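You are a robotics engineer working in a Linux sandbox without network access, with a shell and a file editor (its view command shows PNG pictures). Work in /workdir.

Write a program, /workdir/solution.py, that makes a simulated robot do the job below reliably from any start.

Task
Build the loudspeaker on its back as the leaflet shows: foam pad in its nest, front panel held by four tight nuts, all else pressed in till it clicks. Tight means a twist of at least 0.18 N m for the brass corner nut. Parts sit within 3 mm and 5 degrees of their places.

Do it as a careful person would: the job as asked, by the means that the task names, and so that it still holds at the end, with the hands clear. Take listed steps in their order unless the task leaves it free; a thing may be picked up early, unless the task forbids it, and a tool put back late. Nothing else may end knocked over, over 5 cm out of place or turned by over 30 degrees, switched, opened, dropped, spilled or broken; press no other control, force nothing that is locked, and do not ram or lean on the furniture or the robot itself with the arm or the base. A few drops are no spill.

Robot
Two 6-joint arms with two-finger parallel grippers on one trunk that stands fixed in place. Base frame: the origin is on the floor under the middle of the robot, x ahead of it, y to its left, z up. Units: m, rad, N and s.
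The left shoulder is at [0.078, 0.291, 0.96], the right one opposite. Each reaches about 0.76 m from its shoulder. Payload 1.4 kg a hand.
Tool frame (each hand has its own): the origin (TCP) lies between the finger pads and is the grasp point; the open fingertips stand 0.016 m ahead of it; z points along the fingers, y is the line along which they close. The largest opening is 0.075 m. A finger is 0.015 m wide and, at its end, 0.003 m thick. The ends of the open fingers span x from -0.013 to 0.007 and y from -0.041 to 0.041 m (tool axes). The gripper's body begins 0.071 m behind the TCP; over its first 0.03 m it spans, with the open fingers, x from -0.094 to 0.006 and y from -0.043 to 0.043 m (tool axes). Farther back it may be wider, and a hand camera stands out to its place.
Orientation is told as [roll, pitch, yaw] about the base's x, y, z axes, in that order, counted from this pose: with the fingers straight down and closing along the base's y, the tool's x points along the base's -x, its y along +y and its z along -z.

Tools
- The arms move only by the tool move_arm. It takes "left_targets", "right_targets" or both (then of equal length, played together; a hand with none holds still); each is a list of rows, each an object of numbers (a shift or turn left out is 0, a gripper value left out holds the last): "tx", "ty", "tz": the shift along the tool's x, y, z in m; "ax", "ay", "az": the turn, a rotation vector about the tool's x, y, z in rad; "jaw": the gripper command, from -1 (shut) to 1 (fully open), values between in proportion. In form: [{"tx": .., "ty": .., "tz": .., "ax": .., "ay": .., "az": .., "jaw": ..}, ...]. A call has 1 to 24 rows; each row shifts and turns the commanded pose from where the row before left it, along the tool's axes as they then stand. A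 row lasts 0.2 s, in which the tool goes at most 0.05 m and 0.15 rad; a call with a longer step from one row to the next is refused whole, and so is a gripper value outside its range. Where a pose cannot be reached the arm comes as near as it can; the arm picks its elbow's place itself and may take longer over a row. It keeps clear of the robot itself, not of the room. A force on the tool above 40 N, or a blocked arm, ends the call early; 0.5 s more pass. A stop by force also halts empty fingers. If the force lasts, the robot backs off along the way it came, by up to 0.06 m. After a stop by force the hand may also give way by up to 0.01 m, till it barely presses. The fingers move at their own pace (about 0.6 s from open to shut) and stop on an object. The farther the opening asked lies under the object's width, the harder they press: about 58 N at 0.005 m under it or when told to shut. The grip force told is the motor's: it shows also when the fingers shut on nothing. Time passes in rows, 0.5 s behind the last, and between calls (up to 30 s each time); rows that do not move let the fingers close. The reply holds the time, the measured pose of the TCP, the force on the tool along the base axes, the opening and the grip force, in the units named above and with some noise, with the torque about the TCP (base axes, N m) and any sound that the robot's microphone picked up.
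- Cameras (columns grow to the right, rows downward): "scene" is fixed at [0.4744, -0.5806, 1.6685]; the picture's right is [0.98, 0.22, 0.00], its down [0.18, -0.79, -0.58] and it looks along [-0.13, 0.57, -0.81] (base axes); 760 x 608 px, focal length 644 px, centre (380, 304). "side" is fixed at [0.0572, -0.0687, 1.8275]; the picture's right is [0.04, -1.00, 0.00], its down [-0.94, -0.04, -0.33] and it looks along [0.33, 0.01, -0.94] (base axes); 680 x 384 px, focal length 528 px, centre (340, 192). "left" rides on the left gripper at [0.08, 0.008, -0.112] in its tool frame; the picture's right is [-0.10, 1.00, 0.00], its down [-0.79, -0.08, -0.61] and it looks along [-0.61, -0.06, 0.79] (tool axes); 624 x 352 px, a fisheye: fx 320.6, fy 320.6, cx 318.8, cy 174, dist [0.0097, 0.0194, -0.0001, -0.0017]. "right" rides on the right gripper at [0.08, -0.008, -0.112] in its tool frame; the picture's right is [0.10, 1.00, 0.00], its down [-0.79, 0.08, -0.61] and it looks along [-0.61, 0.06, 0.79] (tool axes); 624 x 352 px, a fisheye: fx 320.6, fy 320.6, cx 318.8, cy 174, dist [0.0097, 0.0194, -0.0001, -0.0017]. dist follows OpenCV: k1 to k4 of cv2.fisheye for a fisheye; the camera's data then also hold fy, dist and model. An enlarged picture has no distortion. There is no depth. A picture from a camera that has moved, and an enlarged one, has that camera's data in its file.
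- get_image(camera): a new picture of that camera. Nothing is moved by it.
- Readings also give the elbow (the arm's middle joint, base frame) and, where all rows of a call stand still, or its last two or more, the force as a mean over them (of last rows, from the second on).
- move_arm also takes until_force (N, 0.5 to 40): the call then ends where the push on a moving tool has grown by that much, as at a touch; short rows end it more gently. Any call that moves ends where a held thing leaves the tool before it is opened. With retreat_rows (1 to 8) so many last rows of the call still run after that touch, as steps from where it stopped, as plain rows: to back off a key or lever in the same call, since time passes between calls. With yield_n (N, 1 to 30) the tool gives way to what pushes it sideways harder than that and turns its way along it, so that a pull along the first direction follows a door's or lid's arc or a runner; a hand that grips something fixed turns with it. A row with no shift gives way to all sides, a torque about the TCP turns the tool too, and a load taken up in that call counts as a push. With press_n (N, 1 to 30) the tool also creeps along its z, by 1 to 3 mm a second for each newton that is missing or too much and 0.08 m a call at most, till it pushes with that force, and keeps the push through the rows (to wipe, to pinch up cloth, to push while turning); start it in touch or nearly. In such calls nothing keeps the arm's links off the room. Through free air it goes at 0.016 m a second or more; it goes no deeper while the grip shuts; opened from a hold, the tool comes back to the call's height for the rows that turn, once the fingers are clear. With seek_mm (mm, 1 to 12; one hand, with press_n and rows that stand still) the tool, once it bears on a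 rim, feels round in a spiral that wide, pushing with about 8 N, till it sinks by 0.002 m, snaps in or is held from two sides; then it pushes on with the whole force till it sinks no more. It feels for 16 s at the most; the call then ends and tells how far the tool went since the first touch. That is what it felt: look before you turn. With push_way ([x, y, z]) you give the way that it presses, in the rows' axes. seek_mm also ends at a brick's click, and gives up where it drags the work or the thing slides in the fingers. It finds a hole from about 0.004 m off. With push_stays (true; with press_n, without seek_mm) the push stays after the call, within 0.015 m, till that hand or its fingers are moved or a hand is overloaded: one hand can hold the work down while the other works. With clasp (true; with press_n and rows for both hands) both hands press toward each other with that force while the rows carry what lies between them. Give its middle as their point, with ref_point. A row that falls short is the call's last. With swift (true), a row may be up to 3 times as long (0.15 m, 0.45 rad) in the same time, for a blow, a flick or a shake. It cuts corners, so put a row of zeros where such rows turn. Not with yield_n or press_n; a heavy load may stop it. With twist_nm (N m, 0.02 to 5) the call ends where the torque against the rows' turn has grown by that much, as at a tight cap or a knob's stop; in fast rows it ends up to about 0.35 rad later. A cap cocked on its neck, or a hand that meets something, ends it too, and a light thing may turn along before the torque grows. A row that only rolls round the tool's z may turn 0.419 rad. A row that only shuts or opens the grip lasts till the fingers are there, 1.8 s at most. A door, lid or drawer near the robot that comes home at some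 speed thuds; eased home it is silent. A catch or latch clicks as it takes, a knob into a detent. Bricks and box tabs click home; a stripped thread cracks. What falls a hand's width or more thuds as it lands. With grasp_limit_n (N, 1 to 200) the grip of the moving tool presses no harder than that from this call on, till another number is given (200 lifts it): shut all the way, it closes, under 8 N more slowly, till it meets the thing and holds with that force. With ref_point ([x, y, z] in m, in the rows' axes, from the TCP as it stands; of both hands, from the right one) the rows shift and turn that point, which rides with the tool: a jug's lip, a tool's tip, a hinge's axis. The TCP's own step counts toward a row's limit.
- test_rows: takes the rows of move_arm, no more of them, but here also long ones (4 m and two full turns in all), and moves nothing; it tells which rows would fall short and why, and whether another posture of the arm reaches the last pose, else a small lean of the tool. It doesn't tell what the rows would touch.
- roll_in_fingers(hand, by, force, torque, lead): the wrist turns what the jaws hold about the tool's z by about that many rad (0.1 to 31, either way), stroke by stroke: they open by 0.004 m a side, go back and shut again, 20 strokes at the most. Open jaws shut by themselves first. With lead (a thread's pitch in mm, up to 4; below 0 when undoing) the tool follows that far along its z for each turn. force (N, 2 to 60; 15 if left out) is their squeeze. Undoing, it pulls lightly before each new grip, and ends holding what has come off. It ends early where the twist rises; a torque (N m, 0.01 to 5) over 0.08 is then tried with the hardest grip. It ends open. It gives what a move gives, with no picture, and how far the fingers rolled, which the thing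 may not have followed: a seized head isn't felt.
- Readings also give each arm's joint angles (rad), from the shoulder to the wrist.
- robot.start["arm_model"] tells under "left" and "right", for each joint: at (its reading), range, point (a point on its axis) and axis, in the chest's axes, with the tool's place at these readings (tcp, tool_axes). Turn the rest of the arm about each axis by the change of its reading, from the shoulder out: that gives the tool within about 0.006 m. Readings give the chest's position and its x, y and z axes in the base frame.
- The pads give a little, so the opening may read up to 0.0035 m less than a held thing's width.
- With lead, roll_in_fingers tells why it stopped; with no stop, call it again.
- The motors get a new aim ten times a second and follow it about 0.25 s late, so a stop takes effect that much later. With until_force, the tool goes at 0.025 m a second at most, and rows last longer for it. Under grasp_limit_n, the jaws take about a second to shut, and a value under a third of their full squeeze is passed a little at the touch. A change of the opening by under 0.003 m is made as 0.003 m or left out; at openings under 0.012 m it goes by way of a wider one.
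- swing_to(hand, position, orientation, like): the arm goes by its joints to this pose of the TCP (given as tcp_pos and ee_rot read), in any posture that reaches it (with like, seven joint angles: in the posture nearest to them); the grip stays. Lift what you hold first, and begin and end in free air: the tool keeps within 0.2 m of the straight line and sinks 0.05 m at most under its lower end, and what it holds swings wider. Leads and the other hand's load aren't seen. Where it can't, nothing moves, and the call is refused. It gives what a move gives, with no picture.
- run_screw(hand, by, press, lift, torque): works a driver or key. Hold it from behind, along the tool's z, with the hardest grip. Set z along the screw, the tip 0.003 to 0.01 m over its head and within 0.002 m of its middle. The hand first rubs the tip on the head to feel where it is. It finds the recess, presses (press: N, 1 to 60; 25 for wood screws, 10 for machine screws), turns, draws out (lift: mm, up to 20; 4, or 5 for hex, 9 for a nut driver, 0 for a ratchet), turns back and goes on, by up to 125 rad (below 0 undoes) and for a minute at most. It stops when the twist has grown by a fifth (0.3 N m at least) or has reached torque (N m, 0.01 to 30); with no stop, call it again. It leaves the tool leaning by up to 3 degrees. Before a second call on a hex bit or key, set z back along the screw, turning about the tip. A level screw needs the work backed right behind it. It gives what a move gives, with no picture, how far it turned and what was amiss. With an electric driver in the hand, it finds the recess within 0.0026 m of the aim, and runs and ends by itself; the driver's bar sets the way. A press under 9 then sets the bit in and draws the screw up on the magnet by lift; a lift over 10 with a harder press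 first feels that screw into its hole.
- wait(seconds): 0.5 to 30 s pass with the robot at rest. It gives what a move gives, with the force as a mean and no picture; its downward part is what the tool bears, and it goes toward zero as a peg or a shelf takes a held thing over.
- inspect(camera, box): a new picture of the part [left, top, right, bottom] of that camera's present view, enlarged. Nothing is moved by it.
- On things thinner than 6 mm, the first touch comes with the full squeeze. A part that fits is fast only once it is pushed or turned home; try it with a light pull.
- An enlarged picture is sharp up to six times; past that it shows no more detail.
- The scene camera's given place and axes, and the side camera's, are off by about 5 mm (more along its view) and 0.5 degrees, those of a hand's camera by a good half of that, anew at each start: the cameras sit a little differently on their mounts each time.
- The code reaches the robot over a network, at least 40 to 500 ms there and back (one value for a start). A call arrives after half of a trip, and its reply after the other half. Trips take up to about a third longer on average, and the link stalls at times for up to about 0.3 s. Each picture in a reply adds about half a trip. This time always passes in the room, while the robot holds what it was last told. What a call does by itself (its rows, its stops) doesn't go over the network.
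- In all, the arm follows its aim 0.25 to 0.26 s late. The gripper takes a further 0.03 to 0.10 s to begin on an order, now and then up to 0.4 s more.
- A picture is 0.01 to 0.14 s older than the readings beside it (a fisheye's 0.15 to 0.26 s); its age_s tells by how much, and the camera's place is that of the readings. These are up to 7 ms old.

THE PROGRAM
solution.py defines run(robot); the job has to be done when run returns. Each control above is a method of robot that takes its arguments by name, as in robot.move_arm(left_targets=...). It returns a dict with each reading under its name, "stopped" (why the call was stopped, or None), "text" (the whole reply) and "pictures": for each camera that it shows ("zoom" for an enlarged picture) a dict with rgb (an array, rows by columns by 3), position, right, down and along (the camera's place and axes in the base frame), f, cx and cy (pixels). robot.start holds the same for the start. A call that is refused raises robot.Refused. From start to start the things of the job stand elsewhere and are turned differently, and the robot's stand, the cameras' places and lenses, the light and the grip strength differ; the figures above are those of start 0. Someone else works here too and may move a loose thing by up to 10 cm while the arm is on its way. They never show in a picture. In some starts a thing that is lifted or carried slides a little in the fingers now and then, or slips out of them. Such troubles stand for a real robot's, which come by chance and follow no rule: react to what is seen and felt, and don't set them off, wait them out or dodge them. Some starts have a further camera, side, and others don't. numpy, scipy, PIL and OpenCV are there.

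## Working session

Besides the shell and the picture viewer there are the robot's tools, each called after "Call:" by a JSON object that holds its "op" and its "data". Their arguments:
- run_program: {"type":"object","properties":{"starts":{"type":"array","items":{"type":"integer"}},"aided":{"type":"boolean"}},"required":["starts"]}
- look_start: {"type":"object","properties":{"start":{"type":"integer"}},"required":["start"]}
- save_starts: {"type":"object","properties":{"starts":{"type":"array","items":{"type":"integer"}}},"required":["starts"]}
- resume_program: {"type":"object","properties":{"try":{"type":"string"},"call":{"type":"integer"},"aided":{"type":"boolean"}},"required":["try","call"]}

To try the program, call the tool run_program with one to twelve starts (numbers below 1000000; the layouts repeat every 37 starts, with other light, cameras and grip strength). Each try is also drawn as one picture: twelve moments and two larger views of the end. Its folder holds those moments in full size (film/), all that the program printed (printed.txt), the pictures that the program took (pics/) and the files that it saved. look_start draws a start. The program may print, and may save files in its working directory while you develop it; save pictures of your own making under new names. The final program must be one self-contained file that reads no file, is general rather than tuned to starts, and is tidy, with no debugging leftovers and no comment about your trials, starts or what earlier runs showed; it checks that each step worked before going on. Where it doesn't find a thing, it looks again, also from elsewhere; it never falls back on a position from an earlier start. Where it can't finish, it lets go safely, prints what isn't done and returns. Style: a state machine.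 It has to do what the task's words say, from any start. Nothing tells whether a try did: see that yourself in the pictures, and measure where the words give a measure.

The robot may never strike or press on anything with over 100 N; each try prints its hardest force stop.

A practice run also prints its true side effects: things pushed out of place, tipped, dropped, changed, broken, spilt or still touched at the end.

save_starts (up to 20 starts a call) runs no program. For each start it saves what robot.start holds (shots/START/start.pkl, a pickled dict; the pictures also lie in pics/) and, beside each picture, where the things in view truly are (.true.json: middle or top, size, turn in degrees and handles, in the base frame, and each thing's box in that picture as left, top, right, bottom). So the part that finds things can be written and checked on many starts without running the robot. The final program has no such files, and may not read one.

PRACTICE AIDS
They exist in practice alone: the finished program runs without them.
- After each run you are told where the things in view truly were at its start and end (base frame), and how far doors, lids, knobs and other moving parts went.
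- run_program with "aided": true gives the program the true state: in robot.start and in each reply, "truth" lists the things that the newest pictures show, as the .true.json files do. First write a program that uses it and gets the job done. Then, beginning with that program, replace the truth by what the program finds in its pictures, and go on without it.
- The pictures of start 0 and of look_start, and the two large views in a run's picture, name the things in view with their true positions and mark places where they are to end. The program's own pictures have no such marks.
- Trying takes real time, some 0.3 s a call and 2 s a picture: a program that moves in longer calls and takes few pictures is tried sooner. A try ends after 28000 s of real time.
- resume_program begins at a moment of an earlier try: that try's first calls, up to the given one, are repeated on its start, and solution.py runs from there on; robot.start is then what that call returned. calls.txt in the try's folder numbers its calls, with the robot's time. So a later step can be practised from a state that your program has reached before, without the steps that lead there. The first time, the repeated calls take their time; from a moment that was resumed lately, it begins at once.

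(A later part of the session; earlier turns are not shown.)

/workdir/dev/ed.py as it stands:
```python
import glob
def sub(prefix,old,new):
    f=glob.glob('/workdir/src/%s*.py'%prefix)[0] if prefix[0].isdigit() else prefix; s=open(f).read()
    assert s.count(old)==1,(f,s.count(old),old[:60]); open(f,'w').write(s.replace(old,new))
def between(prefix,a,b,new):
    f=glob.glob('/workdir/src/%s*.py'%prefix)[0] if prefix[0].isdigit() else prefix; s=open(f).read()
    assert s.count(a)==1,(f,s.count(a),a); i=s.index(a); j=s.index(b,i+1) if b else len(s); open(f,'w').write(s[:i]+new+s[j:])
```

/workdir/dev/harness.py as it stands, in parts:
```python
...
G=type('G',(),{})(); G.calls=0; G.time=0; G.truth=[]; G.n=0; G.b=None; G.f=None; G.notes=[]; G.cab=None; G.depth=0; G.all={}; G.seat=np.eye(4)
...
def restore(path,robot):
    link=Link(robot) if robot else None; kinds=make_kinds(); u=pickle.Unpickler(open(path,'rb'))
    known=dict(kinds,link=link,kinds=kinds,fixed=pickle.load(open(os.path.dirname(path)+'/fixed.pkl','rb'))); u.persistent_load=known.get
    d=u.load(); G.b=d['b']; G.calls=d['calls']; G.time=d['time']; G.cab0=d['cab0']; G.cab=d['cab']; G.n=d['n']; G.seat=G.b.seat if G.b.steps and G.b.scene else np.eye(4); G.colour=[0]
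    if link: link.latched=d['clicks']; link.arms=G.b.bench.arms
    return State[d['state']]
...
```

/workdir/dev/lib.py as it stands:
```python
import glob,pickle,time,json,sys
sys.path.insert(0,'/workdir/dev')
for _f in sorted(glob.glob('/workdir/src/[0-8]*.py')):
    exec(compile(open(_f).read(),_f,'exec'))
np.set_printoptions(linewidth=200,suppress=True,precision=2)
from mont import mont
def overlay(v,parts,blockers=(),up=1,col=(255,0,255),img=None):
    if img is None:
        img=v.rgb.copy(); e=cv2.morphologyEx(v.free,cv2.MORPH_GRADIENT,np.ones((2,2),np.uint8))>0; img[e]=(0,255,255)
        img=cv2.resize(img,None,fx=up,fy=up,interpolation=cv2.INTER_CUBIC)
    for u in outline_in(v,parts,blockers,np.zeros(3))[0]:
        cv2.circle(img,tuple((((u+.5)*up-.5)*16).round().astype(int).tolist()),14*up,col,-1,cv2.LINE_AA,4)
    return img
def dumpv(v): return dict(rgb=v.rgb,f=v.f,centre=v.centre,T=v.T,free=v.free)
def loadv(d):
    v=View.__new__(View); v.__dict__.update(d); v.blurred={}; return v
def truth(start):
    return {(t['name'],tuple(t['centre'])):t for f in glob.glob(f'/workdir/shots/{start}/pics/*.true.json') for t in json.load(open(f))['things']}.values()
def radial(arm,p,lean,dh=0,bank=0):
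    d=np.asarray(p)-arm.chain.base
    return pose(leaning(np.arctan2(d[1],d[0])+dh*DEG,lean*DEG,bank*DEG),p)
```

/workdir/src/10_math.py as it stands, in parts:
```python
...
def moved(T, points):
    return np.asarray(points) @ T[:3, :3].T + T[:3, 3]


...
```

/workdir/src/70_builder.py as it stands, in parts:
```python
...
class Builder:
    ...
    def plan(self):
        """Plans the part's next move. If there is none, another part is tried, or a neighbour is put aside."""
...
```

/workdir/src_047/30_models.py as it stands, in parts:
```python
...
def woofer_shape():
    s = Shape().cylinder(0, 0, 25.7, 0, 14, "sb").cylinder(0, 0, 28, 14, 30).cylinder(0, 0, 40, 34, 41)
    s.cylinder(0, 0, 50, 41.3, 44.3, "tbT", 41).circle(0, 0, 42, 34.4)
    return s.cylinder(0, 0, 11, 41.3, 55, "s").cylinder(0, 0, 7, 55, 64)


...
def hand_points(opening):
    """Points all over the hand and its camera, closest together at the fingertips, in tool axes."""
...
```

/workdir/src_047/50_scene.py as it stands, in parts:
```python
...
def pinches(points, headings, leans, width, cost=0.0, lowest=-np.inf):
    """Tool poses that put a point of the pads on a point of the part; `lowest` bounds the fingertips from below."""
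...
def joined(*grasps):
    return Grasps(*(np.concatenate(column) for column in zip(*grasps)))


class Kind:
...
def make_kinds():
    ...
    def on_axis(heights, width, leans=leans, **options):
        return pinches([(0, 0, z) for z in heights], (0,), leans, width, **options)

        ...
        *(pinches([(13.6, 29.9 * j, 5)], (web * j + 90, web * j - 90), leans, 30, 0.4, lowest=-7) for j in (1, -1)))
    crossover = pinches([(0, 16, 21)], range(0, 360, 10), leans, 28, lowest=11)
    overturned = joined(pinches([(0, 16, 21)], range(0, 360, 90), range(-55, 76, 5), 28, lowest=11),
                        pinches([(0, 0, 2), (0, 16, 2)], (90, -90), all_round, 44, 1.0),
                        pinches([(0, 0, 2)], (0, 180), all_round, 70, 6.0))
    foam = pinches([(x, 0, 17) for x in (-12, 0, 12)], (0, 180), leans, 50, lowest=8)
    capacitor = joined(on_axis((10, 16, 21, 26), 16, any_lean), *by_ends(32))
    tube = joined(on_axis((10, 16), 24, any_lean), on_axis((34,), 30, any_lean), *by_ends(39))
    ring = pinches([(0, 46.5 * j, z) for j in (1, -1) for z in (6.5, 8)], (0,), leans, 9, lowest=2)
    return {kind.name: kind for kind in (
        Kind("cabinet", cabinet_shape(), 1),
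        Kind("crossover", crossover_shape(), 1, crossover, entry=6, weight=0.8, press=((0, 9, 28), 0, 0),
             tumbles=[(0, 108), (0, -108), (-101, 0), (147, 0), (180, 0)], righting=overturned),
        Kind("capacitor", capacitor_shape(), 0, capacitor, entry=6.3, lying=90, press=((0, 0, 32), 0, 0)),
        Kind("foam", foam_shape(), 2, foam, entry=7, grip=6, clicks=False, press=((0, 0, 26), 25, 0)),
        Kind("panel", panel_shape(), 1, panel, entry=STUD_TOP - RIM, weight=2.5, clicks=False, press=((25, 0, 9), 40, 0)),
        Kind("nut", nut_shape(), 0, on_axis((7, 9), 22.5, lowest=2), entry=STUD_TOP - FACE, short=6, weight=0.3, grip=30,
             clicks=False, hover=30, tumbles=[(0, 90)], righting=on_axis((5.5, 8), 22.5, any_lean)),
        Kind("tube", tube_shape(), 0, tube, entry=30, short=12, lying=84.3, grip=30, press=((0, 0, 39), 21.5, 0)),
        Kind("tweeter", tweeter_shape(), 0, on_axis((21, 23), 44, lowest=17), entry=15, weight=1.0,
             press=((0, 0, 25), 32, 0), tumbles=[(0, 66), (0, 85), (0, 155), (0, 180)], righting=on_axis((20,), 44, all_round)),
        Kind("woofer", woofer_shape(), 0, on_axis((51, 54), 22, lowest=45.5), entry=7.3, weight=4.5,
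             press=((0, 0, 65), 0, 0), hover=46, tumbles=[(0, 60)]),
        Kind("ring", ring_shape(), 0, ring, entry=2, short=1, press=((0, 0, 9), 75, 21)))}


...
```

```bash
cd /workdir && cat src/40_arm.py
```

```text
# ---------------------------------------------------------------- one arm

JOINTS = [0, 1, 3, 4, 5, 6]
SQUARE = np.array([0, 0, np.pi / 2, 0, np.pi / 2, 0])
STIFFNESS = np.array([80.0, 80, 80, 10, 10, 10])
LINK_MASS = np.array([1.3, 0.9, 0.45, 0.4, 0.7])
MAX_OPENING = 0.075
# Calibration: joint zeros, sag, backlash, shift and tilt of the base, shift and tilt of the hand.
CAL_SPREAD = np.r_[[.02, .02, .02, .04, .05, .06], [1e-6, 1e-3, 3e-3, 6e-3, 8e-3, 1e-6], [1e-6] * 3, .012, 1e-6, 1e-6,
                   [7e-4] * 6, [.012] * 3, [.015] * 2, [.004] * 3, [.004] * 2]
CAL_USUAL = np.r_[[0] * 6, [0, 1e-3, 2e-3, 5e-3, 5e-3, 0], [0] * 3, .008, 0, 0,
                  [-2.2e-3, -1.3e-3, -2e-4, -4e-4, -1.5e-3, -1.2e-3], [0] * 10]


class Chain:
    """The kinematics of an arm as its readings tell them."""

    def __init__(self, start, side):
        model = start["arm_model"][side]
        chest = np.array(start["chest position"])
        self.range = np.array(model["range"])[JOINTS]
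        self.zero = np.array(model["at"])[JOINTS]
        self.points = np.array(model["point"])[JOINTS] + chest
        self.axes = unit(np.array(model["axis"])[JOINTS])
        u, _, vt = np.linalg.svd(np.array(model["tool_axes"]).T)
        self.tool = pose(u @ vt, np.array(model["tcp"]) + chest)
        self.tool, self.points, self.axes = self.links(SQUARE)
        self.zero = SQUARE
        self.sense = np.sign((self.axes * [Z, Y, Y, Y, Z, X]).sum(1))
        self.base, self.shoulder, elbow, pitch = self.points[:4]
        wrist = np.r_[self.points[4, :2], self.points[5, 2]]
        self.wrist_in_tool = moved(inv(self.tool), wrist)
        self.lengths = [np.linalg.norm(d) for d in (elbow - self.shoulder, pitch - elbow, wrist - pitch)]
        self.crook = np.arctan2(*(pitch - elbow)[[0, 2]])

    def links(self, q):
        """The tool's pose, and a point on each joint's axis with that axis."""
        R, p, points, axes = np.eye(3), np.zeros(3), np.empty((6, 3)), np.empty((6, 3))
        for i in range(6):
            points[i], axes[i] = R @ self.points[i] + p, R @ self.axes[i]
            R = R @ turn(self.axes[i] * (q[i] - self.zero[i]))
            p = points[i] - R @ self.points[i]
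        return pose(R, p) @ self.tool, points, axes

    def jacobian(self, q):
        T, points, axes = self.links(q)
        return T, np.vstack([np.cross(axes, T[:3, 3] - points).T, axes.T])

    def solve(self, T):
        """Joint angles for many poses at once, and how far they stay inside the arm's limits (rad)."""
        upper, fore, neck = self.lengths
        w = T[..., :3, :3] @ self.wrist_in_tool + T[..., :3, 3] - self.base
        a1 = np.arctan2(w[..., 1], w[..., 0])
        M = turn(np.multiply.outer(-a1, Z)) @ T[..., :3, :3] @ self.tool[:3, :3].T
        pitch = np.arctan2(-M[..., 2, 0], M[..., 0, 0])
        r = np.hypot(w[..., 0], w[..., 1]) - (self.shoulder - self.base)[0] - neck * np.cos(pitch)
        h = w[..., 2] - (self.shoulder - self.base)[2] + neck * np.sin(pitch)
        c = (r * r + h * h - upper ** 2 - fore ** 2) / (2 * upper * fore)
        bend = np.arccos(np.clip(c, -1, 1))
        a2 = np.arctan2(r, h) - np.arctan2(fore * np.sin(bend), upper + fore * np.cos(bend))
        a3 = bend - self.crook
        q = SQUARE + self.sense * np.stack([a1, a2, a3, wrap(pitch - a2 - a3), np.arcsin(np.clip(M[..., 1, 0], -1, 1)),
                                            np.arctan2(-M[..., 1, 2], M[..., 1, 1])], -1)
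        room = np.minimum(q - self.range[:, 0], self.range[:, 1] - q)
        room[..., 2] = np.minimum(room[..., 2], (bend - 0.3) / 4 - np.maximum(c - 1, 0))
        room[..., 4] -= 0.25
        return q, room.min(-1)

    def exact(self, T):
        q = self.solve(T)[0]
        C, J = self.jacobian(q)
        return q + np.linalg.solve(J.T @ J + 1e-6 * np.eye(6), J.T @ gap(C, T))

    def weight(self, q, load):
        """The torque that the arm's own weight and a load (N) put on each joint."""
        T, p, axes = self.links(q)
        middles = np.array([(p[1] + p[2]) / 2, (p[2] + p[3]) / 2, p[4], p[5], moved(T, [-0.044, 0, -0.09]), T[:3, 3]])
        weights = np.r_[9.81 * LINK_MASS, load]
        levers = np.array([weights[max(i - 1, 0):] @ (middles[max(i - 1, 0):] - p[i]) for i in range(6)])
        return levers[:, 0] * axes[:, 1] - levers[:, 1] * axes[:, 0]


class Calibration:
    """Where the hand truly is at given joint readings, learnt from what its camera sees."""

    def __init__(self, chain):
        self.chain, self.values, self.seen = chain, CAL_USUAL.copy(), []
        self.cov, self.load = np.diag(CAL_SPREAD ** 2), 0.0

    def terms(self, q, slack):
        torque = self.chain.weight(q, self.load)
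        return np.hstack([np.eye(6), np.diag(torque), np.diag(np.tanh(torque / 0.03)), np.diag(slack)])

    @property
    def base_shift(self):
        return self.values[24:27]

    def ends(self):
        v = self.values
        R = turn(np.r_[v[27:29], 0])
        base = pose(R, self.base_shift + self.chain.shoulder - R @ self.chain.shoulder)
        return base, pose(turn(np.r_[v[32:34], 0]), v[29:32])

    def true(self, q, slack):
        base, hand = self.ends()
        return base @ self.chain.links(q + self.terms(q, slack) @ self.values[:24])[0] @ hand

    def rough_joints(self, T):
        """Joint readings for many true poses, sag and backlash left out, with the room to the limits."""
        base, hand = self.ends()
        q, room = self.chain.solve(inv(base) @ T @ inv(hand))
        q = q - self.values[:6]
        return q, np.minimum(room, np.minimum(q - self.chain.range[:, 0], self.chain.range[:, 1] - q).min(-1))

    def joints(self, T, slack):
        base, hand = self.ends()
        true = q = self.chain.exact(inv(base) @ T @ inv(hand))
        for _ in range(2):
            q = true - self.terms(q, slack) @ self.values[:24]
        return q

    def slopes(self, q, slack):
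        T, J = self.chain.jacobian(q + self.values[:6])
        lever = T[:3, 3] - self.chain.shoulder
        return np.c_[J @ self.terms(q, slack), np.eye(6)[:, :3], np.r_[np.cross(X, lever), X], np.r_[np.cross(Y, lever), Y],
                     np.r_[T[:3, :3], np.zeros((3, 3))], np.r_[np.zeros((3, 2)), T[:3, :2]]]

    def doubt(self, q, slack):
        """Covariance of the hand's true pose."""
        A = self.slopes(q, slack)
        return A @ self.cov @ A.T + np.diag([5e-4] * 3 + [2e-3] * 3) ** 2

    def learn(self, q, slack, T, cov):
        self.seen.append((q, slack, T, np.linalg.inv(cov + np.diag([3e-4] * 3 + [1.2e-3] * 3) ** 2)))
        for rounds in range(4):
            H = np.diag(CAL_SPREAD ** -2.0)
            g = H @ (CAL_USUAL - self.values)
            for q, slack, T, W in self.seen:
                A, e = self.slopes(q, slack), gap(self.true(q, slack), T)
                W = W / (1 + (e @ W @ e / 25 if rounds else 0))
                H, g = H + A.T @ W @ A, g + A.T @ W @ e
            self.cov = np.linalg.inv(H)
            self.values = self.values + self.cov @ g


class Link:
    """Calls the robot's controls and listens: a part snaps as it latches, and pops as it comes out again."""

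    def __init__(self, robot):
        self.robot, self.start, self.latched, self.arms = robot, robot.start, False, []

    def __call__(self, control, **arguments):
        try:
            reply = getattr(self.robot, control)(**arguments)
        except self.robot.Refused as refusal:
            raise Stopped(str(refusal)) from None
        for sound in re.findall("snap|click|pop", " ".join(re.findall("^heard.*", reply["text"], re.MULTILINE))):
            self.latched = sound != "pop"
        return reply


# A moving joint trails its command by its sag plus or minus its play (rad); both are learnt on the way.
USUAL_SAG = np.array([0, -3.5, -3, 0, 0, 0]) * 1e-3
USUAL_PLAY = np.array([7.5, 25, 14, 16, 12.5, 13]) * 1e-3
WRIST_LAG, BREAKAWAY = np.array([0, 0, 0, 0.45, 0.45, 0.45]), 0.04
LIFT, FINE_JOINTS = 1, [1, 3, 4, 5]
STILL = np.zeros(6)
ZOOMS = {"wide": 210, "normal": 160, "close": 100}


def jaw(opening):
    return float(np.clip(2 * opening / MAX_OPENING - 1, -1, 1))


class Arm:
    """Moves one arm by its joints, allowing for their friction, and takes pictures with its camera."""

    def __init__(self, link, side):
        self.link, self.side, self.sign = link, side, 1 if side == "left" else -1
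        link.arms.append(self)
        self.chain = Chain(link.start, side)
        self.calibration = Calibration(self.chain)
        self.q = None
        self.read(link.start)
        self.aim, self.way, self.adrift = self.q.copy(), STILL, True
        self.sag, self.play_width = USUAL_SAG.copy(), USUAL_PLAY.copy()
        picture = link.start["pictures"][side]
        self.camera = inv(self.reading) @ View(picture).T
        self.lens = picture["f"], picture["cx"], picture["cy"], np.array(picture["rgb"].shape[1::-1])
        self.grip_frame, self.finger_doubt, self.barred = np.eye(4), 6.0, []
        self.held, self.H = None, None

    def read(self, reply):
        side = self.side
        self.reading = pose(Rotation.from_euler("xyz", reply[f"{side}_ee_rot"]).as_matrix() @ FINGERS_DOWN,
                            reply[f"{side}_tcp_pos"])
        before, self.q = self.q, self.chain.exact(self.reading)
        if before is not None:
            pulled = self.aim - self.q - self.lead(STILL)
            self.way = np.where((np.abs(self.q - before) > 0.002) | (np.abs(pulled) > 0.7 * self.play_width),
                                np.sign(pulled), self.way)
        self.force, self.torque = np.array(reply[f"{side}_force"]), np.array(reply[f"{side}_ft_torque"])
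        self.opening = reply[f"{side}_gripper_width"]

    @property
    def T(self):
        """Where the hand truly is."""
        return self.calibration.true(self.q, self.way) @ self.grip_frame

    @property
    def eye(self):
        """The camera's place in the hand's axes."""
        return (inv(self.grip_frame) @ self.camera)[:3, 3]

    def hulls(self):
        """Boxes round the arm's links."""
        joints = np.vstack([self.chain.links(self.q)[1][1:], moved(self.T, [self.eye, -0.04 * (X + Z)])])
        cube = 0.05 * grid((-1, 1), (-1, 1), (-1, 1))
        return [np.vstack([a + cube, b + cube]) for a, b in zip(joints, joints[1:])]

    def joints(self, T, way=STILL):
        return self.calibration.joints(T @ inv(self.grip_frame), way)

    def rates(self, point):
        """How a point of the hand (tool axes) shifts and turns with each joint."""
        T, J = self.chain.jacobian(self.q)
        return np.vstack([J[:3] + np.cross(J[3:].T, T[:3, :3] @ point).T, J[3:]])

    def bearing(self, force, point=np.zeros(3)):
        """How far the commands must lead the joints for the hand to push with this force at this point."""
        return self.rates(point)[:3].T @ force / STIFFNESS

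    def lead(self, way):
        return self.sag + way * self.play_width + self.bearing(self.calibration.load * Z)

    def rows(self, aims, pace):
        """Rows for move_arm along straight lines in joint space, each with the aim that it ends at."""
        rows = []
        for last, aim in zip([self.aim] + aims, aims):
            count, size = 1, np.inf
            while size > pace:
                path = np.linspace(last, aim, count + 1)
                poses = np.array([self.chain.links(q)[0] for q in path])
                steps = inv(poses[:-1]) @ poses[1:]
                shifts, turns = steps[:, :3, 3], rotvec(steps[:, :3, :3])
                size = max(np.linalg.norm(shifts, axis=1).max() / 0.048, np.linalg.norm(turns, axis=1).max() / 0.145,
                           np.abs(aim - last).max() / count / 0.17)
                count = max(count + 1, int(count * size / pace))
            rows += [(q, dict(zip(("tx", "ty", "tz", "ax", "ay", "az"), values)))
                     for q, values in zip(path[1:], np.c_[shifts, turns].tolist())]
        return rows

    def send(self, rows, **options):
        """Plays the rows. A stop sets the commands of both arms back to where they are; a pose out of reach does not."""
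        for first in range(0, len(rows), 24):
            batch = rows[first:first + 24]
            reply = self.link("move_arm", **{f"{self.side}_targets": [row for _, row in batch]}, **options)
            self.aim = batch[-1][0]
            self.read(reply)
            if reply["stopped"]:
                for arm in self.link.arms:
                    arm.read(reply)
                    arm.aim, arm.adrift = arm.q + arm.lead(STILL), True
                raise Stopped(reply["stopped"])
            if "out of reach" in reply["text"]:
                self.aim, self.adrift = self.q + self.lead(STILL), True
                self.anchor()
                raise OutOfReach("a pose is out of the arm's reach")

    def play(self, aims, rest=0, pace=1.0, opening=None, **options):
        """Commands the joints through the aims, then rests; the fingers set out for the opening at once."""
        rows = self.rows(list(aims) + [aims[-1]] * rest, pace)
        if opening is not None:
            rows[0][1]["jaw"] = jaw(opening)
        self.send(rows, **options)

    def anchor(self):
        """Sets the command anew after a stop, in free air."""
        self.aim = np.clip(self.aim, *(self.chain.range + (0.02, -0.02)).T)
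        T = self.chain.links(self.aim)[0]
        angles = Rotation.from_matrix(T[:3, :3] @ FINGERS_DOWN).as_euler("xyz")
        self.read(self.link("swing_to", hand=self.side, position=T[:3, 3].tolist(), orientation=angles.tolist(),
                            like=np.insert(self.aim, 2, 0).tolist()))
        self.adrift = False

    def follow(self, path, rest=2, pace=1.0, free=True, **options):
        """Takes the joints along a path, each command leading its joint by what friction holds back."""
        aims, way, run = [], STILL, STILL
        for last, q in zip([self.q] + list(path), path):
            step = q - last
            now = np.where(np.abs(step) > 0.0008, np.sign(step), way)
            run, way = np.abs(step) + run * (now == way), now
            if not aims:
                aims.append(last + self.lead(0.8 * way))
            aims.append(q + self.lead(way))
        self.play(aims, rest, pace, **options)
        if free and rest >= 2 and not self.adrift:
            miss = np.where(run > 0.012, np.clip(path[-1] - self.q, -0.015, 0.015), 0)
            self.sag = self.sag + 0.25 * miss + 0.05 * (USUAL_SAG - self.sag)
            self.play_width = np.clip(self.play_width + 0.12 * way * miss, 0.5 * USUAL_PLAY, 2 * USUAL_PLAY)
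            if np.abs(self.sag - USUAL_SAG).max() > 0.015:
                self.sag, self.adrift = USUAL_SAG.copy(), True

    def arrive(self, T):
        """Takes the hand slowly down to T, and makes sure that nothing has held it up."""
        self.glide(T, pace=0.3)
        miss = gap(self.T, T)
        if np.linalg.norm(miss[:3]) > 0.009 or np.linalg.norm(miss[3:]) > 0.07:
            raise OutOfReach("something is in the hand's way")

    def glide(self, T, **options):
        """Takes the hand to T on a straight line."""
        far = gap(self.T, T)
        count = int(max(np.linalg.norm(far[:3]) / 0.016, np.linalg.norm(far[3:]) / 0.08)) + 1
        way = np.sign(self.joints(T) - self.q)
        self.follow([self.joints(P, way) for P in blend(self.T, T, np.arange(1, count + 1) / count)], **options)

    def sweep(self, poses, push=0.0):
        """Aims that take the hand briskly through the poses, pushing down with so many newtons."""
        path = np.array([self.joints(T) for T in poses])
        speeds = np.gradient(path, axis=0)
        ways = np.tanh(speeds / np.abs(speeds).max() / 0.015)
        speeds[[0, -1]] *= [[0.5], [0]]
        return [q + self.lead(way) + WRIST_LAG * speed + self.bearing(-Z * push) for q, way, speed in zip(path, ways, speeds)]

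    def lifted(self, q, height):
        """The joints with the hand higher: straight up as far as the arm reaches, then by the shoulder alone."""
        T, heights = self.chain.links(q)[0], np.linspace(height, 0, 9)
        straight = heights[np.argmax(np.r_[self.chain.solve(shift(np.outer(heights[:-1], Z)) @ T)[1] > 0.02, True])]
        q = self.chain.exact(shift(0, 0, straight) @ T) if straight else q.copy()
        q[LIFT] += (height - straight) / self.chain.jacobian(q)[1][2, LIFT]
        return q

    def rise(self, height):
        self.follow([self.lifted(self.q, height * part) for part in (0.25, 0.5, 0.75, 1)], pace=0.5)
        if self.adrift:
            self.anchor()

    def fine_step(self, point, move, angle):
        """The turns of the shoulder's lift and the wrist that shift a point of the hand and turn it about the upright."""
        rates, step = self.rates(point), np.zeros(6)
        if angle is None:
            step[FINE_JOINTS[:3]] = np.linalg.solve(rates[:3, FINE_JOINTS[:3]], move)
        else:
            step[FINE_JOINTS] = np.linalg.solve(rates[[0, 1, 2, 5]][:, FINE_JOINTS], np.r_[move, angle])
        return step, np.abs(step) * (np.linalg.norm(rates[:3], axis=0) + 0.1 * np.abs(rates[5]))

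    def trim(self, point, goal, within, R=None, above=(0, 0), tries=6):
        """Brings a point of the hand (tool axes) to the goal and, if R is given, the hand to that heading.

        The point may stay within the heights `above` the goal, on the arc along which the shoulder will lower it.
        """
        extra, last = STILL, STILL
        for _ in range(tries):
            angle = None if R is None else rotvec(R @ self.T[:3, :3].T)[2]
            step, effect = self.fine_step(point, goal - moved(self.T, point), angle)
            rate = self.rates(point)[2, LIFT]
            height = -step[LIFT] * rate
            level = above[0] - 2 * within < height < above[1] + 2 * within
            step[LIFT], effect[LIFT] = 0 if level else (np.mean(above) - height) / rate, 0 if level else np.inf
            if np.linalg.norm(effect) < within:
                return
            step *= effect > 0.5 * within
            extra = np.where(step * last > 0, extra + 0.7 * step, 0)
            aim = self.q + step + extra + self.lead(np.sign(step))
            self.play([(aim + self.q + self.lead(np.sign(step) * 0.5)) / 2, aim], rest=2)
            last = step

    def touch_down(self, q, point):
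        """Lifts the hand, and lowers it till it bears lightly on what a point of it meets at about the joint angles q.

        The wrist takes a run-up, always from the same side, so that it stops at the same distance from its command.
        """
        lift, wrist = np.eye(6)[LIFT], np.eye(6)[3] + np.eye(6)[4]
        down = lift / abs(self.rates(point)[2, LIFT])
        high, ready = q - 0.011 * down + self.lead(-lift), q + self.lead(lift + wrist)
        firm = ready + lift * (q + BREAKAWAY - ready)
        self.play([high] * 2 + [high - wrist * (0.025 + self.play_width)] * 2 + [high] + [high + wrist * self.play_width] * 3
                  + [ready - 0.008 * down, ready, firm], rest=2)

    def lower(self, point, depth):
        """Lowers the hand by the shoulder alone, which leaves the wrist at rest."""
        step = np.zeros(6)
        step[LIFT] = -depth / self.rates(point)[2, LIFT]
        self.follow([self.q + step], pace=0.1, free=False)

    def rub(self, point, move, angle, force, drag):
        """Slides a point of the hand sideways against a drag (N), while it bears down with a light force."""
        step = self.fine_step(point, move, angle)[0]
        step[LIFT] = 0
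        way = np.sign(step)
        way[LIFT] = -np.sign(self.rates(point)[2, LIFT])
        base, pull = self.q + self.lead(way) + self.bearing(-Z * force, point), self.bearing(drag * unit(move), point)
        self.play([base + pull / 2 - 0.3 * np.sign(step) * self.play_width, base + pull + step / 2, base + pull + step], rest=1)

    def haul(self, T, way, force):
        """Moves toward T against a friction of about this force along `way`; returns a better guess of that friction."""
        aim = self.joints(T) + self.bearing(force * way)
        self.play([aim + self.lead(np.sign(aim - self.q))], rest=1, pace=0.2)
        give = way @ self.rates(np.zeros(3))[:3] @ self.bearing(way)
        return np.clip(force + 0.7 * (T - self.T)[:3, 3] @ way / give, 0, 18)

    def push(self, point, force):
        """Pushes straight down at a point of the hand."""
        ahead = self.bearing(-Z * force, point)
        aim = self.q + ahead + self.lead(np.sign(ahead) * (np.abs(ahead) > 0.004))
        self.play([(self.aim + aim) / 2, aim], rest=1)

    def relax(self):
        self.play([self.q + self.lead(STILL)], rest=1, pace=0.3)

    def set_opening(self, opening, **options):
        self.play([self.aim], opening=opening, **options)

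    def look(self, zoom="normal", at=None):
        """A picture from the hand's camera, centred on a point if one is given."""
        f, cx, cy, size = self.lens
        hand, middle = self.calibration.true(self.q, self.way), np.array([cx, cy])
        if at is not None:
            c = moved(inv(hand @ self.camera), at)
            middle = middle + f * unit(c[:2]) * np.arctan2(np.linalg.norm(c[:2]), c[2])
        half = np.array([ZOOMS[zoom], 60])
        middle = np.clip(middle, half, size - half)
        box = np.r_[middle - half, middle + half].round().astype(int).tolist()
        view = View(self.link("inspect", camera=self.side, box=box)["pictures"]["zoom"])
        view.in_hand = inv(self.reading) @ view.T
        view.T = hand @ view.in_hand
        view.cover([moved(self.T, hull) for hull in hand_hulls(self.opening, self.finger_doubt)])
        return view

    def learn_from(self, view, landmarks):
        """Corrects the calibration, and the view's pose, by things whose places are known."""
        hand = self.calibration.true(self.q, self.way)
        twists = np.linalg.cholesky(self.calibration.doubt(self.q, self.way))
        found = fit_hard([view], landmarks, hand[:3, 3], twists)
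        view.blurred.clear()
        if found.score < 0.6 or found.count < 50:
            return False
        self.calibration.learn(self.q, self.way, inv(found.move) @ hand, np.linalg.inv(found.information + np.eye(6)))
        view.T = inv(found.move) @ view.T
        return True

    def find_fingers(self, views):
        """Learns where the fingers are from views that show them open."""
        views = [copy(view) for view in views]
        for view in views:
            view.T, view.free, view.blurred = view.in_hand, np.ones_like(view.free), {}
        found = fit_hard(views, [(finger_shape(), np.eye(4))], np.zeros(3), spreads(np.eye(3) * 0.004, np.eye(3) * 0.003))
        if found.score > 0.5:
            self.grip_frame, self.finger_doubt = found.move, 1.5
        return found.score > 0.5
```

```bash
cd /workdir/dev && export OMP_NUM_THREADS=1 OPENBLAS_NUM_THREADS=1 && cat > t21.py <<'E'
from harness import *
for z in (7,):
  for lean in range(-180,180,5):
    g=pinches([(0,0,z)],(0,),(lean,),51.4)
    ok=[]
    for Gm in g.G:
        worst=1
        for op in (0.0514,0.0624,0.0734):
            P=np.vstack([hand_points(op)])
            # densify finger
            F=[]
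            for zz in range(-60,17,2):
                back,thick=(np.interp(-zz,-FINGER[:,0],FINGER[:,k]) for k in (1,2))
                F+=[(x,op*500,zz) for x in np.linspace(back,7.5,40)]
            P=moved(Gm,np.vstack([P,np.array(F)*MM]))/MM
            r=np.hypot(P[:,0],P[:,1])
            d=np.hypot(np.maximum(r-50,0),np.maximum(np.abs(P[:,2]-42.8)-1.5,0)).min()
            d=min(d,np.hypot(np.maximum(r-40,0),np.maximum(np.abs(P[:,2]-36.5)-5,0)).min())
            worst=min(worst*1000 if worst==1 else worst,d)
        ok.append(round(worst,1))
    print(z,lean,ok)
E
python3 t21.py | awk '{printf "%s;", $0} NR%4==0{print ""}'
```

```text
7 -180 [np.float64(14.5), np.float64(18.5), np.float64(20.5), np.float64(20.5)];7 -175 [np.float64(13.8), np.float64(17.8), np.float64(20.0), np.float64(19.5)];7 -170 [np.float64(13.2), np.float64(17.1), np.float64(19.6), np.float64(18.6)];7 -165 [np.float64(12.6), np.float64(16.5), np.float64(19.2), np.float64(17.7)];
7 -160 [np.float64(12.2), np.float64(16.0), np.float64(18.9), np.float64(16.8)];7 -155 [np.float64(11.8), np.float64(15.5), np.float64(18.6), np.float64(16.0)];7 -150 [np.float64(11.6), np.float64(15.1), np.float64(18.3), np.float64(15.3)];7 -145 [np.float64(11.4), np.float64(14.7), np.float64(18.1), np.float64(14.6)];
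7 -140 [np.float64(11.4), np.float64(14.4), np.float64(17.9), np.float64(14.0)];7 -135 [np.float64(11.4), np.float64(14.2), np.float64(17.8), np.float64(13.5)];7 -130 [np.float64(11.6), np.float64(14.1), np.float64(17.7), np.float64(13.1)];7 -125 [np.float64(11.8), np.float64(14.1), np.float64(17.7), np.float64(12.8)];
7 -120 [np.float64(12.1), np.float64(14.1), np.float64(17.7), np.float64(12.5)];7 -115 [np.float64(12.6), np.float64(14.3), np.float64(17.8), np.float64(12.4)];7 -110 [np.float64(13.1), np.float64(14.5), np.float64(18.0), np.float64(12.3)];7 -105 [np.float64(13.7), np.float64(14.7), np.float64(18.2), np.float64(12.4)];
7 -100 [np.float64(14.4), np.float64(15.1), np.float64(18.4), np.float64(12.5)];7 -95 [np.float64(15.2), np.float64(15.5), np.float64(18.7), np.float64(12.7)];7 -90 [np.float64(16.0), np.float64(16.0), np.float64(19.0), np.float64(13.0)];7 -85 [np.float64(13.2), np.float64(13.2), np.float64(16.2), np.float64(10.2)];
7 -80 [np.float64(10.2), np.float64(10.2), np.float64(13.2), np.float64(7.3)];7 -75 [np.float64(7.1), np.float64(7.1), np.float64(10.0), np.float64(4.2)];7 -70 [np.float64(3.9), np.float64(3.9), np.float64(6.8), np.float64(1.1)];7 -65 [np.float64(0.8), np.float64(0.8), np.float64(3.6), np.float64(0.0)];
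7 -60 [np.float64(0.0), np.float64(0.0), np.float64(0.7), np.float64(0.0)];7 -55 [np.float64(0.0), np.float64(0.0), np.float64(0.0), np.float64(0.0)];7 -50 [np.float64(0.0), np.float64(0.0), np.float64(0.0), np.float64(0.0)];7 -45 [np.float64(0.0), np.float64(0.0), np.float64(0.0), np.float64(0.0)];
7 -40 [np.float64(0.0), np.float64(0.0), np.float64(0.0), np.float64(0.0)];7 -35 [np.float64(0.0), np.float64(0.0), np.float64(0.0), np.float64(0.0)];7 -30 [np.float64(0.0), np.float64(0.0), np.float64(0.0), np.float64(0.0)];7 -25 [np.float64(0.0), np.float64(0.0), np.float64(0.0), np.float64(0.0)];
7 -20 [np.float64(0.0), np.float64(0.0), np.float64(0.0), np.float64(0.0)];7 -15 [np.float64(0.0), np.float64(0.0), np.float64(0.0), np.float64(0.0)];7 -10 [np.float64(0.0), np.float64(0.0), np.float64(0.0), np.float64(0.0)];7 -5 [np.float64(0.0), np.float64(0.0), np.float64(0.0), np.float64(0.0)];
7 0 [np.float64(0.0), np.float64(0.0), np.float64(0.0), np.float64(0.0)];7 5 [np.float64(0.0), np.float64(0.0), np.float64(0.0), np.float64(0.0)];7 10 [np.float64(0.0), np.float64(0.0), np.float64(0.0), np.float64(0.0)];7 15 [np.float64(0.0), np.float64(0.0), np.float64(0.0), np.float64(0.0)];
7 20 [np.float64(0.0), np.float64(0.0), np.float64(0.0), np.float64(0.0)];7 25 [np.float64(0.0), np.float64(0.0), np.float64(0.0), np.float64(0.0)];7 30 [np.float64(0.0), np.float64(0.0), np.float64(0.0), np.float64(0.0)];7 35 [np.float64(0.0), np.float64(0.0), np.float64(0.0), np.float64(0.0)];
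7 40 [np.float64(0.0), np.float64(0.0), np.float64(0.0), np.float64(0.0)];7 45 [np.float64(0.0), np.float64(0.0), np.float64(0.0), np.float64(0.0)];7 50 [np.float64(0.0), np.float64(0.0), np.float64(0.0), np.float64(0.0)];7 55 [np.float64(0.0), np.float64(0.0), np.float64(0.0), np.float64(0.0)];
7 60 [np.float64(0.0), np.float64(0.0), np.float64(0.0), np.float64(0.0)];7 65 [np.float64(0.0), np.float64(0.0), np.float64(0.0), np.float64(0.0)];7 70 [np.float64(0.0), np.float64(0.0), np.float64(0.0), np.float64(0.0)];7 75 [np.float64(0.0), np.float64(0.0), np.float64(0.0), np.float64(0.0)];
7 80 [np.float64(0.0), np.float64(0.0), np.float64(0.0), np.float64(0.0)];7 85 [np.float64(0.0), np.float64(0.0), np.float64(0.0), np.float64(0.0)];7 90 [np.float64(0.0), np.float64(0.0), np.float64(0.0), np.float64(0.0)];7 95 [np.float64(0.0), np.float64(0.0), np.float64(0.0), np.float64(0.0)];
7 100 [np.float64(0.0), np.float64(0.0), np.float64(0.0), np.float64(1.6)];7 105 [np.float64(0.0), np.float64(1.6), np.float64(0.8), np.float64(4.6)];7 110 [np.float64(1.8), np.float64(4.7), np.float64(4.0), np.float64(7.9)];7 115 [np.float64(5.0), np.float64(7.9), np.float64(7.3), np.float64(11.3)];
7 120 [np.float64(8.3), np.float64(11.1), np.float64(10.5), np.float64(14.6)];7 125 [np.float64(11.5), np.float64(14.4), np.float64(13.5), np.float64(17.8)];7 130 [np.float64(13.1), np.float64(15.7), np.float64(14.7), np.float64(19.2)];7 135 [np.float64(12.8), np.float64(15.7), np.float64(15.0), np.float64(19.2)];
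7 140 [np.float64(12.7), np.float64(15.7), np.float64(15.3), np.float64(19.2)];7 145 [np.float64(12.6), np.float64(15.9), np.float64(15.8), np.float64(19.2)];7 150 [np.float64(12.6), np.float64(16.1), np.float64(16.3), np.float64(19.3)];7 155 [np.float64(12.7), np.float64(16.3), np.float64(16.9), np.float64(19.4)];
7 160 [np.float64(12.9), np.float64(16.6), np.float64(17.5), np.float64(19.5)];7 165 [np.float64(13.2), np.float64(17.0), np.float64(18.2), np.float64(19.7)];7 170 [np.float64(13.5), np.float64(17.5), np.float64(18.9), np.float64(20.0)];7 175 [np.float64(14.0), np.float64(18.0), np.float64(19.7), np.float64(20.2)];
```

```bash
cd /workdir/dev && export OMP_NUM_THREADS=1 OPENBLAS_NUM_THREADS=1 && cp -r ../src ../src_048 && python3 - <<'E'
from ed import *
sub('50','''    ring = pinches(''','''    knob = on_axis((51, 54), 22, lowest=45.5)
    magnet = on_axis((6,), 51.4, range(115, 286, 5), cost=2.0)
    ring = pinches(''')
sub('50','''woofer_shape(), 0, on_axis((51, 54), 22, lowest=45.5), entry=7.3, weight=4.5,
             press=((0, 0, 65), 0, 0), hover=46, tumbles=[(0, 60)]),''','''woofer_shape(), 0, knob, entry=7.3, weight=4.5, press=((0, 0, 65), 0, 0), hover=46,
             tumbles=[(0, 62)], righting=joined(knob, magnet)),''')
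E
cat > t20.py <<'E'
from harness import *
import sys
restore('/workdir/runs/%s/ck%04d.pkl'%(sys.argv[1],int(sys.argv[2])),None); b=G.b; G.f=sys.stdout; t=time.process_time(); b.plan(); print(time.process_time()-t)
if b.move: print(np.round(b.move.place.T@inv(b.move.G),3)); print(np.round(b.thing.T,3))
E
python3 t20.py 048_start126 1267; grep -n "def restore" -A28 harness.py; cat tumble.py
```

```text
   plan woofer right 10.7 relay to [-89.9 -204.9 31.6] 41/53/0 90/53/0 G [-9.2 0.0 -2.7] open [62.4 73.4]
5.4074507999999994
[[ 0.   -1.    0.    0.29]
 [ 0.47  0.    0.88 -0.21]
 [-0.88  0.    0.47  0.8 ]
 [ 0.    0.    0.    1.  ]]
[[ 0.35 -0.66  0.66  0.49]
 [ 0.31  0.75  0.58 -0.14]
 [-0.88  0.    0.47  0.8 ]
 [ 0.    0.    0.    1.  ]]
146:def restore(path,robot):
147-    link=Link(robot) if robot else None; kinds=make_kinds(); u=pickle.Unpickler(open(path,'rb'))
148-    known=dict(kinds,link=link,kinds=kinds,fixed=pickle.load(open(os.path.dirname(path)+'/fixed.pkl','rb'))); u.persistent_load=known.get
149-    d=u.load(); G.b=d['b']; G.calls=d['calls']; G.time=d['time']; G.cab0=d['cab0']; G.cab=d['cab']; G.n=d['n']; G.seat=G.b.seat if G.b.steps and G.b.scene else np.eye(4); G.colour=[0]
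150-    if link: link.latched=d['clicks']; link.arms=G.b.bench.arms
151-    return State[d['state']]
152-@wrapm(Builder,'enter')
153-def _(old,self,state):
154-    if G.stop(self,state): G.stop=lambda *a:False; state=State.FINISH
155-    G.state=state.name
156-    if state not in(State.CHOOSE,): log('%s %s c%d t%.0f u%.0f r%.0f'%(state.name,self.step.name if self.steps else '',G.calls,G.time,time.process_time(),time.time()-G.t0))
157-    checkpoint(state)
158-    if state is State.SEARCH: G.notes.append(self.step.name+':search')
159-    try: return old(self,state)
160-    except Exception as e:
161-        log('   TROUBLE',repr(e) if isinstance(e,Trouble) else ' / '.join('%s:%d'%(f.name,f.lineno) for f in traceback.extract_tb(e.__traceback__) if 'harness' not in f.filename)+' '+repr(e)); G.notes.append('%s:%s:%s'%(self.step.name if self.steps else '',state.name,type(e).__name__))
162-        if not isinstance(e,Trouble) or len(G.notes)>G.limit: G.stop=lambda *a:True
163-        raise
164-lib.print=log
165-def main(robot,skip=(),stop=lambda b,s:False,resume=None,limit=6):
166-    G.stop=stop; G.limit=limit; G.t0=time.time()
167-    if robot.start['time']>0:
168-        path=min(((abs(float(l.split()[0])-robot.start['time']),-i,l.split()[1]) for f in glob.glob('/workdir/runs/%s*/index.txt'%resume) for i,l in enumerate(open(f))))[2]
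169-        state=restore(path,robot); log('RESUMED',path)
170-    else:
171-        G.b=Builder(robot); state=State.SURVEY; G.cab=([t for t in robot.start.get('truth',[]) if 'cabinet' in t['name']] or [None])[0]; G.cab0=G.cab and G.cab['centre']; G.colour=[0]
172-    G.skip=skip
173-    if skip:
174-        @wrapm(Builder,'choose')
"""dev: lay parts in tumbled poses, then let the state machine right them."""
import harness
from harness import *
def lay(b,thing,tilt,drop):
    S,arms,kind=b.scene,b.bench.arms,thing.kind; g=kind.righting; rel,cr=S.relief(thing),S.relief()
    start=[stands(a,cr,kind,g,thing.T,PICK_LIFT) for a in arms]; best=None
    places=restings(S,rel,kind,free_spots(S,cr,arms,kind)[:7],[np.array([*tilt,0])*DEG])
    for T in [T for T in places if T[2,2]<.99]:
        for a,here in zip(arms,start):
            if not np.isfinite(here[0].min()): continue
            there=stands(a,rel,kind,g,shift(0,0,drop)@T,PICK_LIFT); c=here[0]+there[0]+g.cost; i=c.argmin()
            if best is None or c[i]<best.cost: best=Move(c[i],a,g.G[i],g.width[i],Stand(here[1][i],here[2][i]),Stand(there[1][i],there[2][i]))
    if best is None or not np.isfinite(best.cost): log('LAY none',kind.name,tilt); return False
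    log('LAY',kind.name,tilt,'%.1f'%best.cost,hl(best.pick.T),hl(best.place.T))
    b.move,b.final=best,False
    s=b.enter(State.PICK)
    if s is not State.SET_DOWN: return False
    b.enter(s); return True
def until(b,state,ends):
    while state not in ends and state is not State.DONE:
        try: state=b.enter(state)
        except Exception as t: b.trouble,state=t,State.RECOVER; b.step.troubles+=1
        if state is State.PICK and b.final and State.INSERT in ends: break
    return state
def main(robot,jobs,then=(),limit=14):
    G.stop=lambda b,s:G.time>3000; G.limit=limit; G.t0=time.time()
    b=G.b=Builder(robot); G.cab=[t for t in robot.start['truth'] if 'cabinet' in t['name']][0]; G.cab0=G.cab['centre']; G.colour=[0]
    until(b,State.SURVEY,[State.CHOOSE]); steps=list(b.steps); slide=Builder.slide_wanted; Builder.slide_wanted=lambda s:np.zeros(3); b.rescues=9
    out=[]
    for name,tilts in jobs:
        b.steps=[Step(*[s for s in LEAFLET if s[0]==name][0])]
        state=until(b,State.CHOOSE,[State.PLAN]); thing=b.thing
        for *tilt,drop in tilts:
            for k in range(2):
                if state is State.DONE: break
                try: ok=lay(b,b.thing,tilt,drop); state=State.LOOK
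                except Exception as t:
                    if not isinstance(t,Trouble): raise
                    b.trouble,state,ok=t,State.RECOVER,False
                state=until(b,state,[State.PLAN])
                if ok: break
            out.append('%s%s=%.0f/%s'%(name[:3],tilt,np.degrees(tilt_of(b.thing.T)),true_of(b.thing).split()[-1]))
        if state is not State.DONE: state=until(b,state,[State.INSERT])
        out.append('->%s;'%true_of(b.thing).split()[-1])
        if state is State.DONE: break
        if name=='nut':
            for other in b.scene.loose('nut'): other.failures=float(other is not b.thing)
    print(*out); Builder.slide_wanted=slide
    if then and state is not State.DONE:
        b.steps=[steps[i] for i in then]; b.run(State.CHOOSE)
    print('left:',[s.name for s in b.steps],'t %.0f cpu %.0f'%(G.time,time.process_time()),*G.notes[:12])
```

```bash
cd /workdir && dev/pk 048 tube | cut -c1-400 | tail -32; grep -c "heard: pop" runs/048*/log.txt | tr '\n' ' '; dev/tq 048 | tail -14
```

```text
113 tub c898 46/60/1 .55(-4.1 -3.9 -8.8) rubs 0 
113 tub c944 62/49/4 .44(1.0 1.9 0.2) .32(-3.0 -7.4 -4.2) rubs 0 
114 tub c884 32/55/-1 .71(3.5 3.3 0.7) .52(-8.1 -4.6 -6.1) rubs 0 
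114 tub c953 46/44/0 .43(-10.8 -10.8 -8.8) rubs 0 
121 tub c937 132/1/2 .61(-3.1 -1.7 -1.7) .46(2.8 -2.7 -6.8) rubs 0 
121 tub c1005 42/43/0 .44(-9.9 -11.2 -8.8) rubs 0 
122 tub c1186 151/-35/2 .47(-0.6 0.4 -8.1) rubs 0 
122 tub c1235 45/39/0 .30(-8.4 -10.4 -8.3) rubs 0 
125 tub c837 45/53/-1 .73(3.7 2.6 0.9) .43(-6.2 -8.2 -6.8) rubs 0 
125 tub c914 -135/-0/-0 .53(-0.8 1.4 -0.7) .48(0.8 0.6 -1.2) .48(-0.3 -0.2 -1.3) .44(0.3 -0.3 -1.6) .43(-1.7 -0.1 -1.5) .45(0.6 0.4 -2.2) .39(-0.2 -0.2 -2.2) rubs 0  Trouble('the tube does not go in')
125 tub c940 -135/-1/-1 .48(0.5 2.7 -3.3) rubs 1 
126 tub c1010 31/54/-3 .31(-7.5 -7.2 -7.7) rubs 0 
126 tub c1147 -74/-8/-1 .30(-1.3 1.1 -4.0) rubs 0 
128 tub c894 148/-35/2 .84(-1.2 -3.3 -1.3) .51(-0.4 1.4 -7.3) rubs 0 
128 tub c937 42/25/-1 .46(-0.4 -2.1 -0.7) .40(-0.0 -0.4 -1.8) .19(-7.8 -7.7 -10.2) rubs 0 
129 tub c918 29/43/1 .44(-7.7 -6.8 -6.3) rubs 0 
129 tub c1006 44/44/0 .36(-7.9 -10.9 -8.2) rubs 0 
132 tub c870 28/52/-2 .51(-8.8 -4.5 -7.4) rubs 0 
132 tub c917 -62/-34/3 .64(-0.3 -0.4 -3.1) rubs 0 
133 tub c868 44/49/-1 .39(-11.1 -9.9 -9.0) rubs 0 
133 tub c912 105/60/0 .38(-1.4 0.3 -1.7) .48(-0.6 -0.6 -1.8) .44(-0.2 -0.3 -1.8) .50(-0.4 -0.5 -2.0) .48(-0.2 0.6 -1.9) .48(1.0 -0.4 -1.8) .48(0.2 -0.7 -1.7) rubs 0  Trouble('the tube does not go in')
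133 tub c938 105/60/0 .48(-0.8 -0.9 -8.8) rubs 0 
135 tub c972 31/50/1 .25(-8.4 -4.9 -6.5) rubs 0 
135 tub c1011 -75/-5/-0 .44(-0.1 0.5 -1.9) .43(-0.6 0.0 -2.1) .46(0.8 0.9 -2.2) .46(0.3 -0.6 -2.3) .44(0.7 0.5 -2.4) .45(-2.5 -2.0 -1.8) .46(-0.6 -0.2 -2.3) rubs 0  Trouble('the tube does not go in')
135 tub c1037 -75/-6/-1 .46(-0.8 1.9 -2.0) .48(-0.3 -0.8 -1.5) .50(0.2 0.2 -2.1) .51(0.4 0.6 -2.0) .51(1.0 -0.6 -2.1) .47(-2.1 -1.2 -1.4) .53(0.2 0.5 -2.1) rubs 0  Trouble('the tube does not go in')
135 tub c1061 -74/-6/-1 .48(-1.8 0.1 -2.0) .51(0.3 0.5 -2.3) .52(0.1 0.4 -2.5) .53(0.2 0.6 -2.7) .51(0.4 -0.8 -2.5) .54(0.6 -0.1 -2.7) .54(0.2 1.0 -2.9) rubs 0  Trouble('the tube does not go in')
135 tub c1106 -75/-8/-1 .44(-1.2 -0.5 -0.8) .45(0.9 0.9 -1.0) .43(0.9 -0.2 -1.1) .45(1.4 0.8 -1.3) .45(-0.6 -1.4 -1.5) .44(-1.6 -1.1 -1.6) .44(-0.5 -0.1 -1.8) rubs 0  Trouble('the tube does not go in')
135 tub c1132 -75/-13/0 .51(-2.2 -0.4 -2.0) .46(0.2 0.0 -3.4) rubs 0 
136 tub c1119 -76/-65/-1 .68(-2.4 -0.2 -0.3) .50(0.7 -3.3 -3.9) rubs 0 
136 tub c1184 59/49/2 .37(-5.2 -9.6 -6.8) rubs 1 
runs/048_start113/log.txt:0 runs/048_start114/log.txt:0 runs/048_start121/log.txt:0 runs/048_start122/log.txt:0 runs/048_start125/log.txt:0 runs/048_start126/log.txt:0 runs/048_start128/log.txt:0 runs/048_start129/log.txt:0 runs/048_start132/log.txt:0 runs/048_start133/log.txt:0 runs/048_start135/log.txt:0 runs/048_start136/log.txt:0 113 99.5:.28 .16 .00 .45>loo | 99.5:.16 .38 .40 .44>loo | 99.5:.26 .17 .01 .47>loo | 99.5:.38 .40 .43>loo
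114 99.5:.08 .34 .41 .43>loo | 99.5:.14 .08 .39 .46>loo | 99.5:.46>loo | 99.5:.47>loo
121 99.5:.24 .05 .24 .44>loo | 100.5:.10 .08 .09 .06>scr | 99.5:.38 .40 .43>loo | 99.5:.40 .48>loo | 99.5:.25 .36 .45>loo
122 99.5:.43>loo | 99.5:.21 .33 .42>loo | 99.5:.33 .37 .37 .45>loo | 99.5:.39 .36 .41 .47>loo
125 99.5:.12 .03 .43>loo | 99.5:.11 .03 .39 .42>loo | 99.5:.43>loo | 99.5:.15 .39 .40 .43>loo
126 99.5:.47>loo | 99.5:.08 .37 .32 .42>loo | 99.5:.02 .36 .41 .44>loo | 99.5:.06 .40 .45>loo
128 99.5:.46>loo | 99.5:.32 .39 .36 .45>loo | 99.5:.39 .45>loo | 99.5:.21 .07 .24 .46>loo
129 99.5:.38 .39 .42>loo | 99.5:.40 .41 .42>loo | 99.5:.20 .01 .21 .44>loo | 99.5:.07 .21 .34 .43>loo
132 99.5:.01 .25 .41 .42>loo | 99.5:.38 .41 .38 .43>loo | 99.5:.19 .45>loo | 99.5:.44>loo
133 99.5:.38 .45>loo | 99.5:.04 .34 .39 .43>loo | 99.5:.22 .11 .17 .42>loo | 99.5:.26 .12 .05 .49>loo
135 99.5:.30 .39 .41 .43>loo | 99.5:.39 .39 .53>loo | 99.5:.29 .38 .39 .43>loo | 99.5:.01 .31 .43>loo
136 99.5:.06 .40 .41 .47>loo | 99.5:.32 .39 .44>loo | 99.5:.03 .43>loo | 99.5:.43>loo
```

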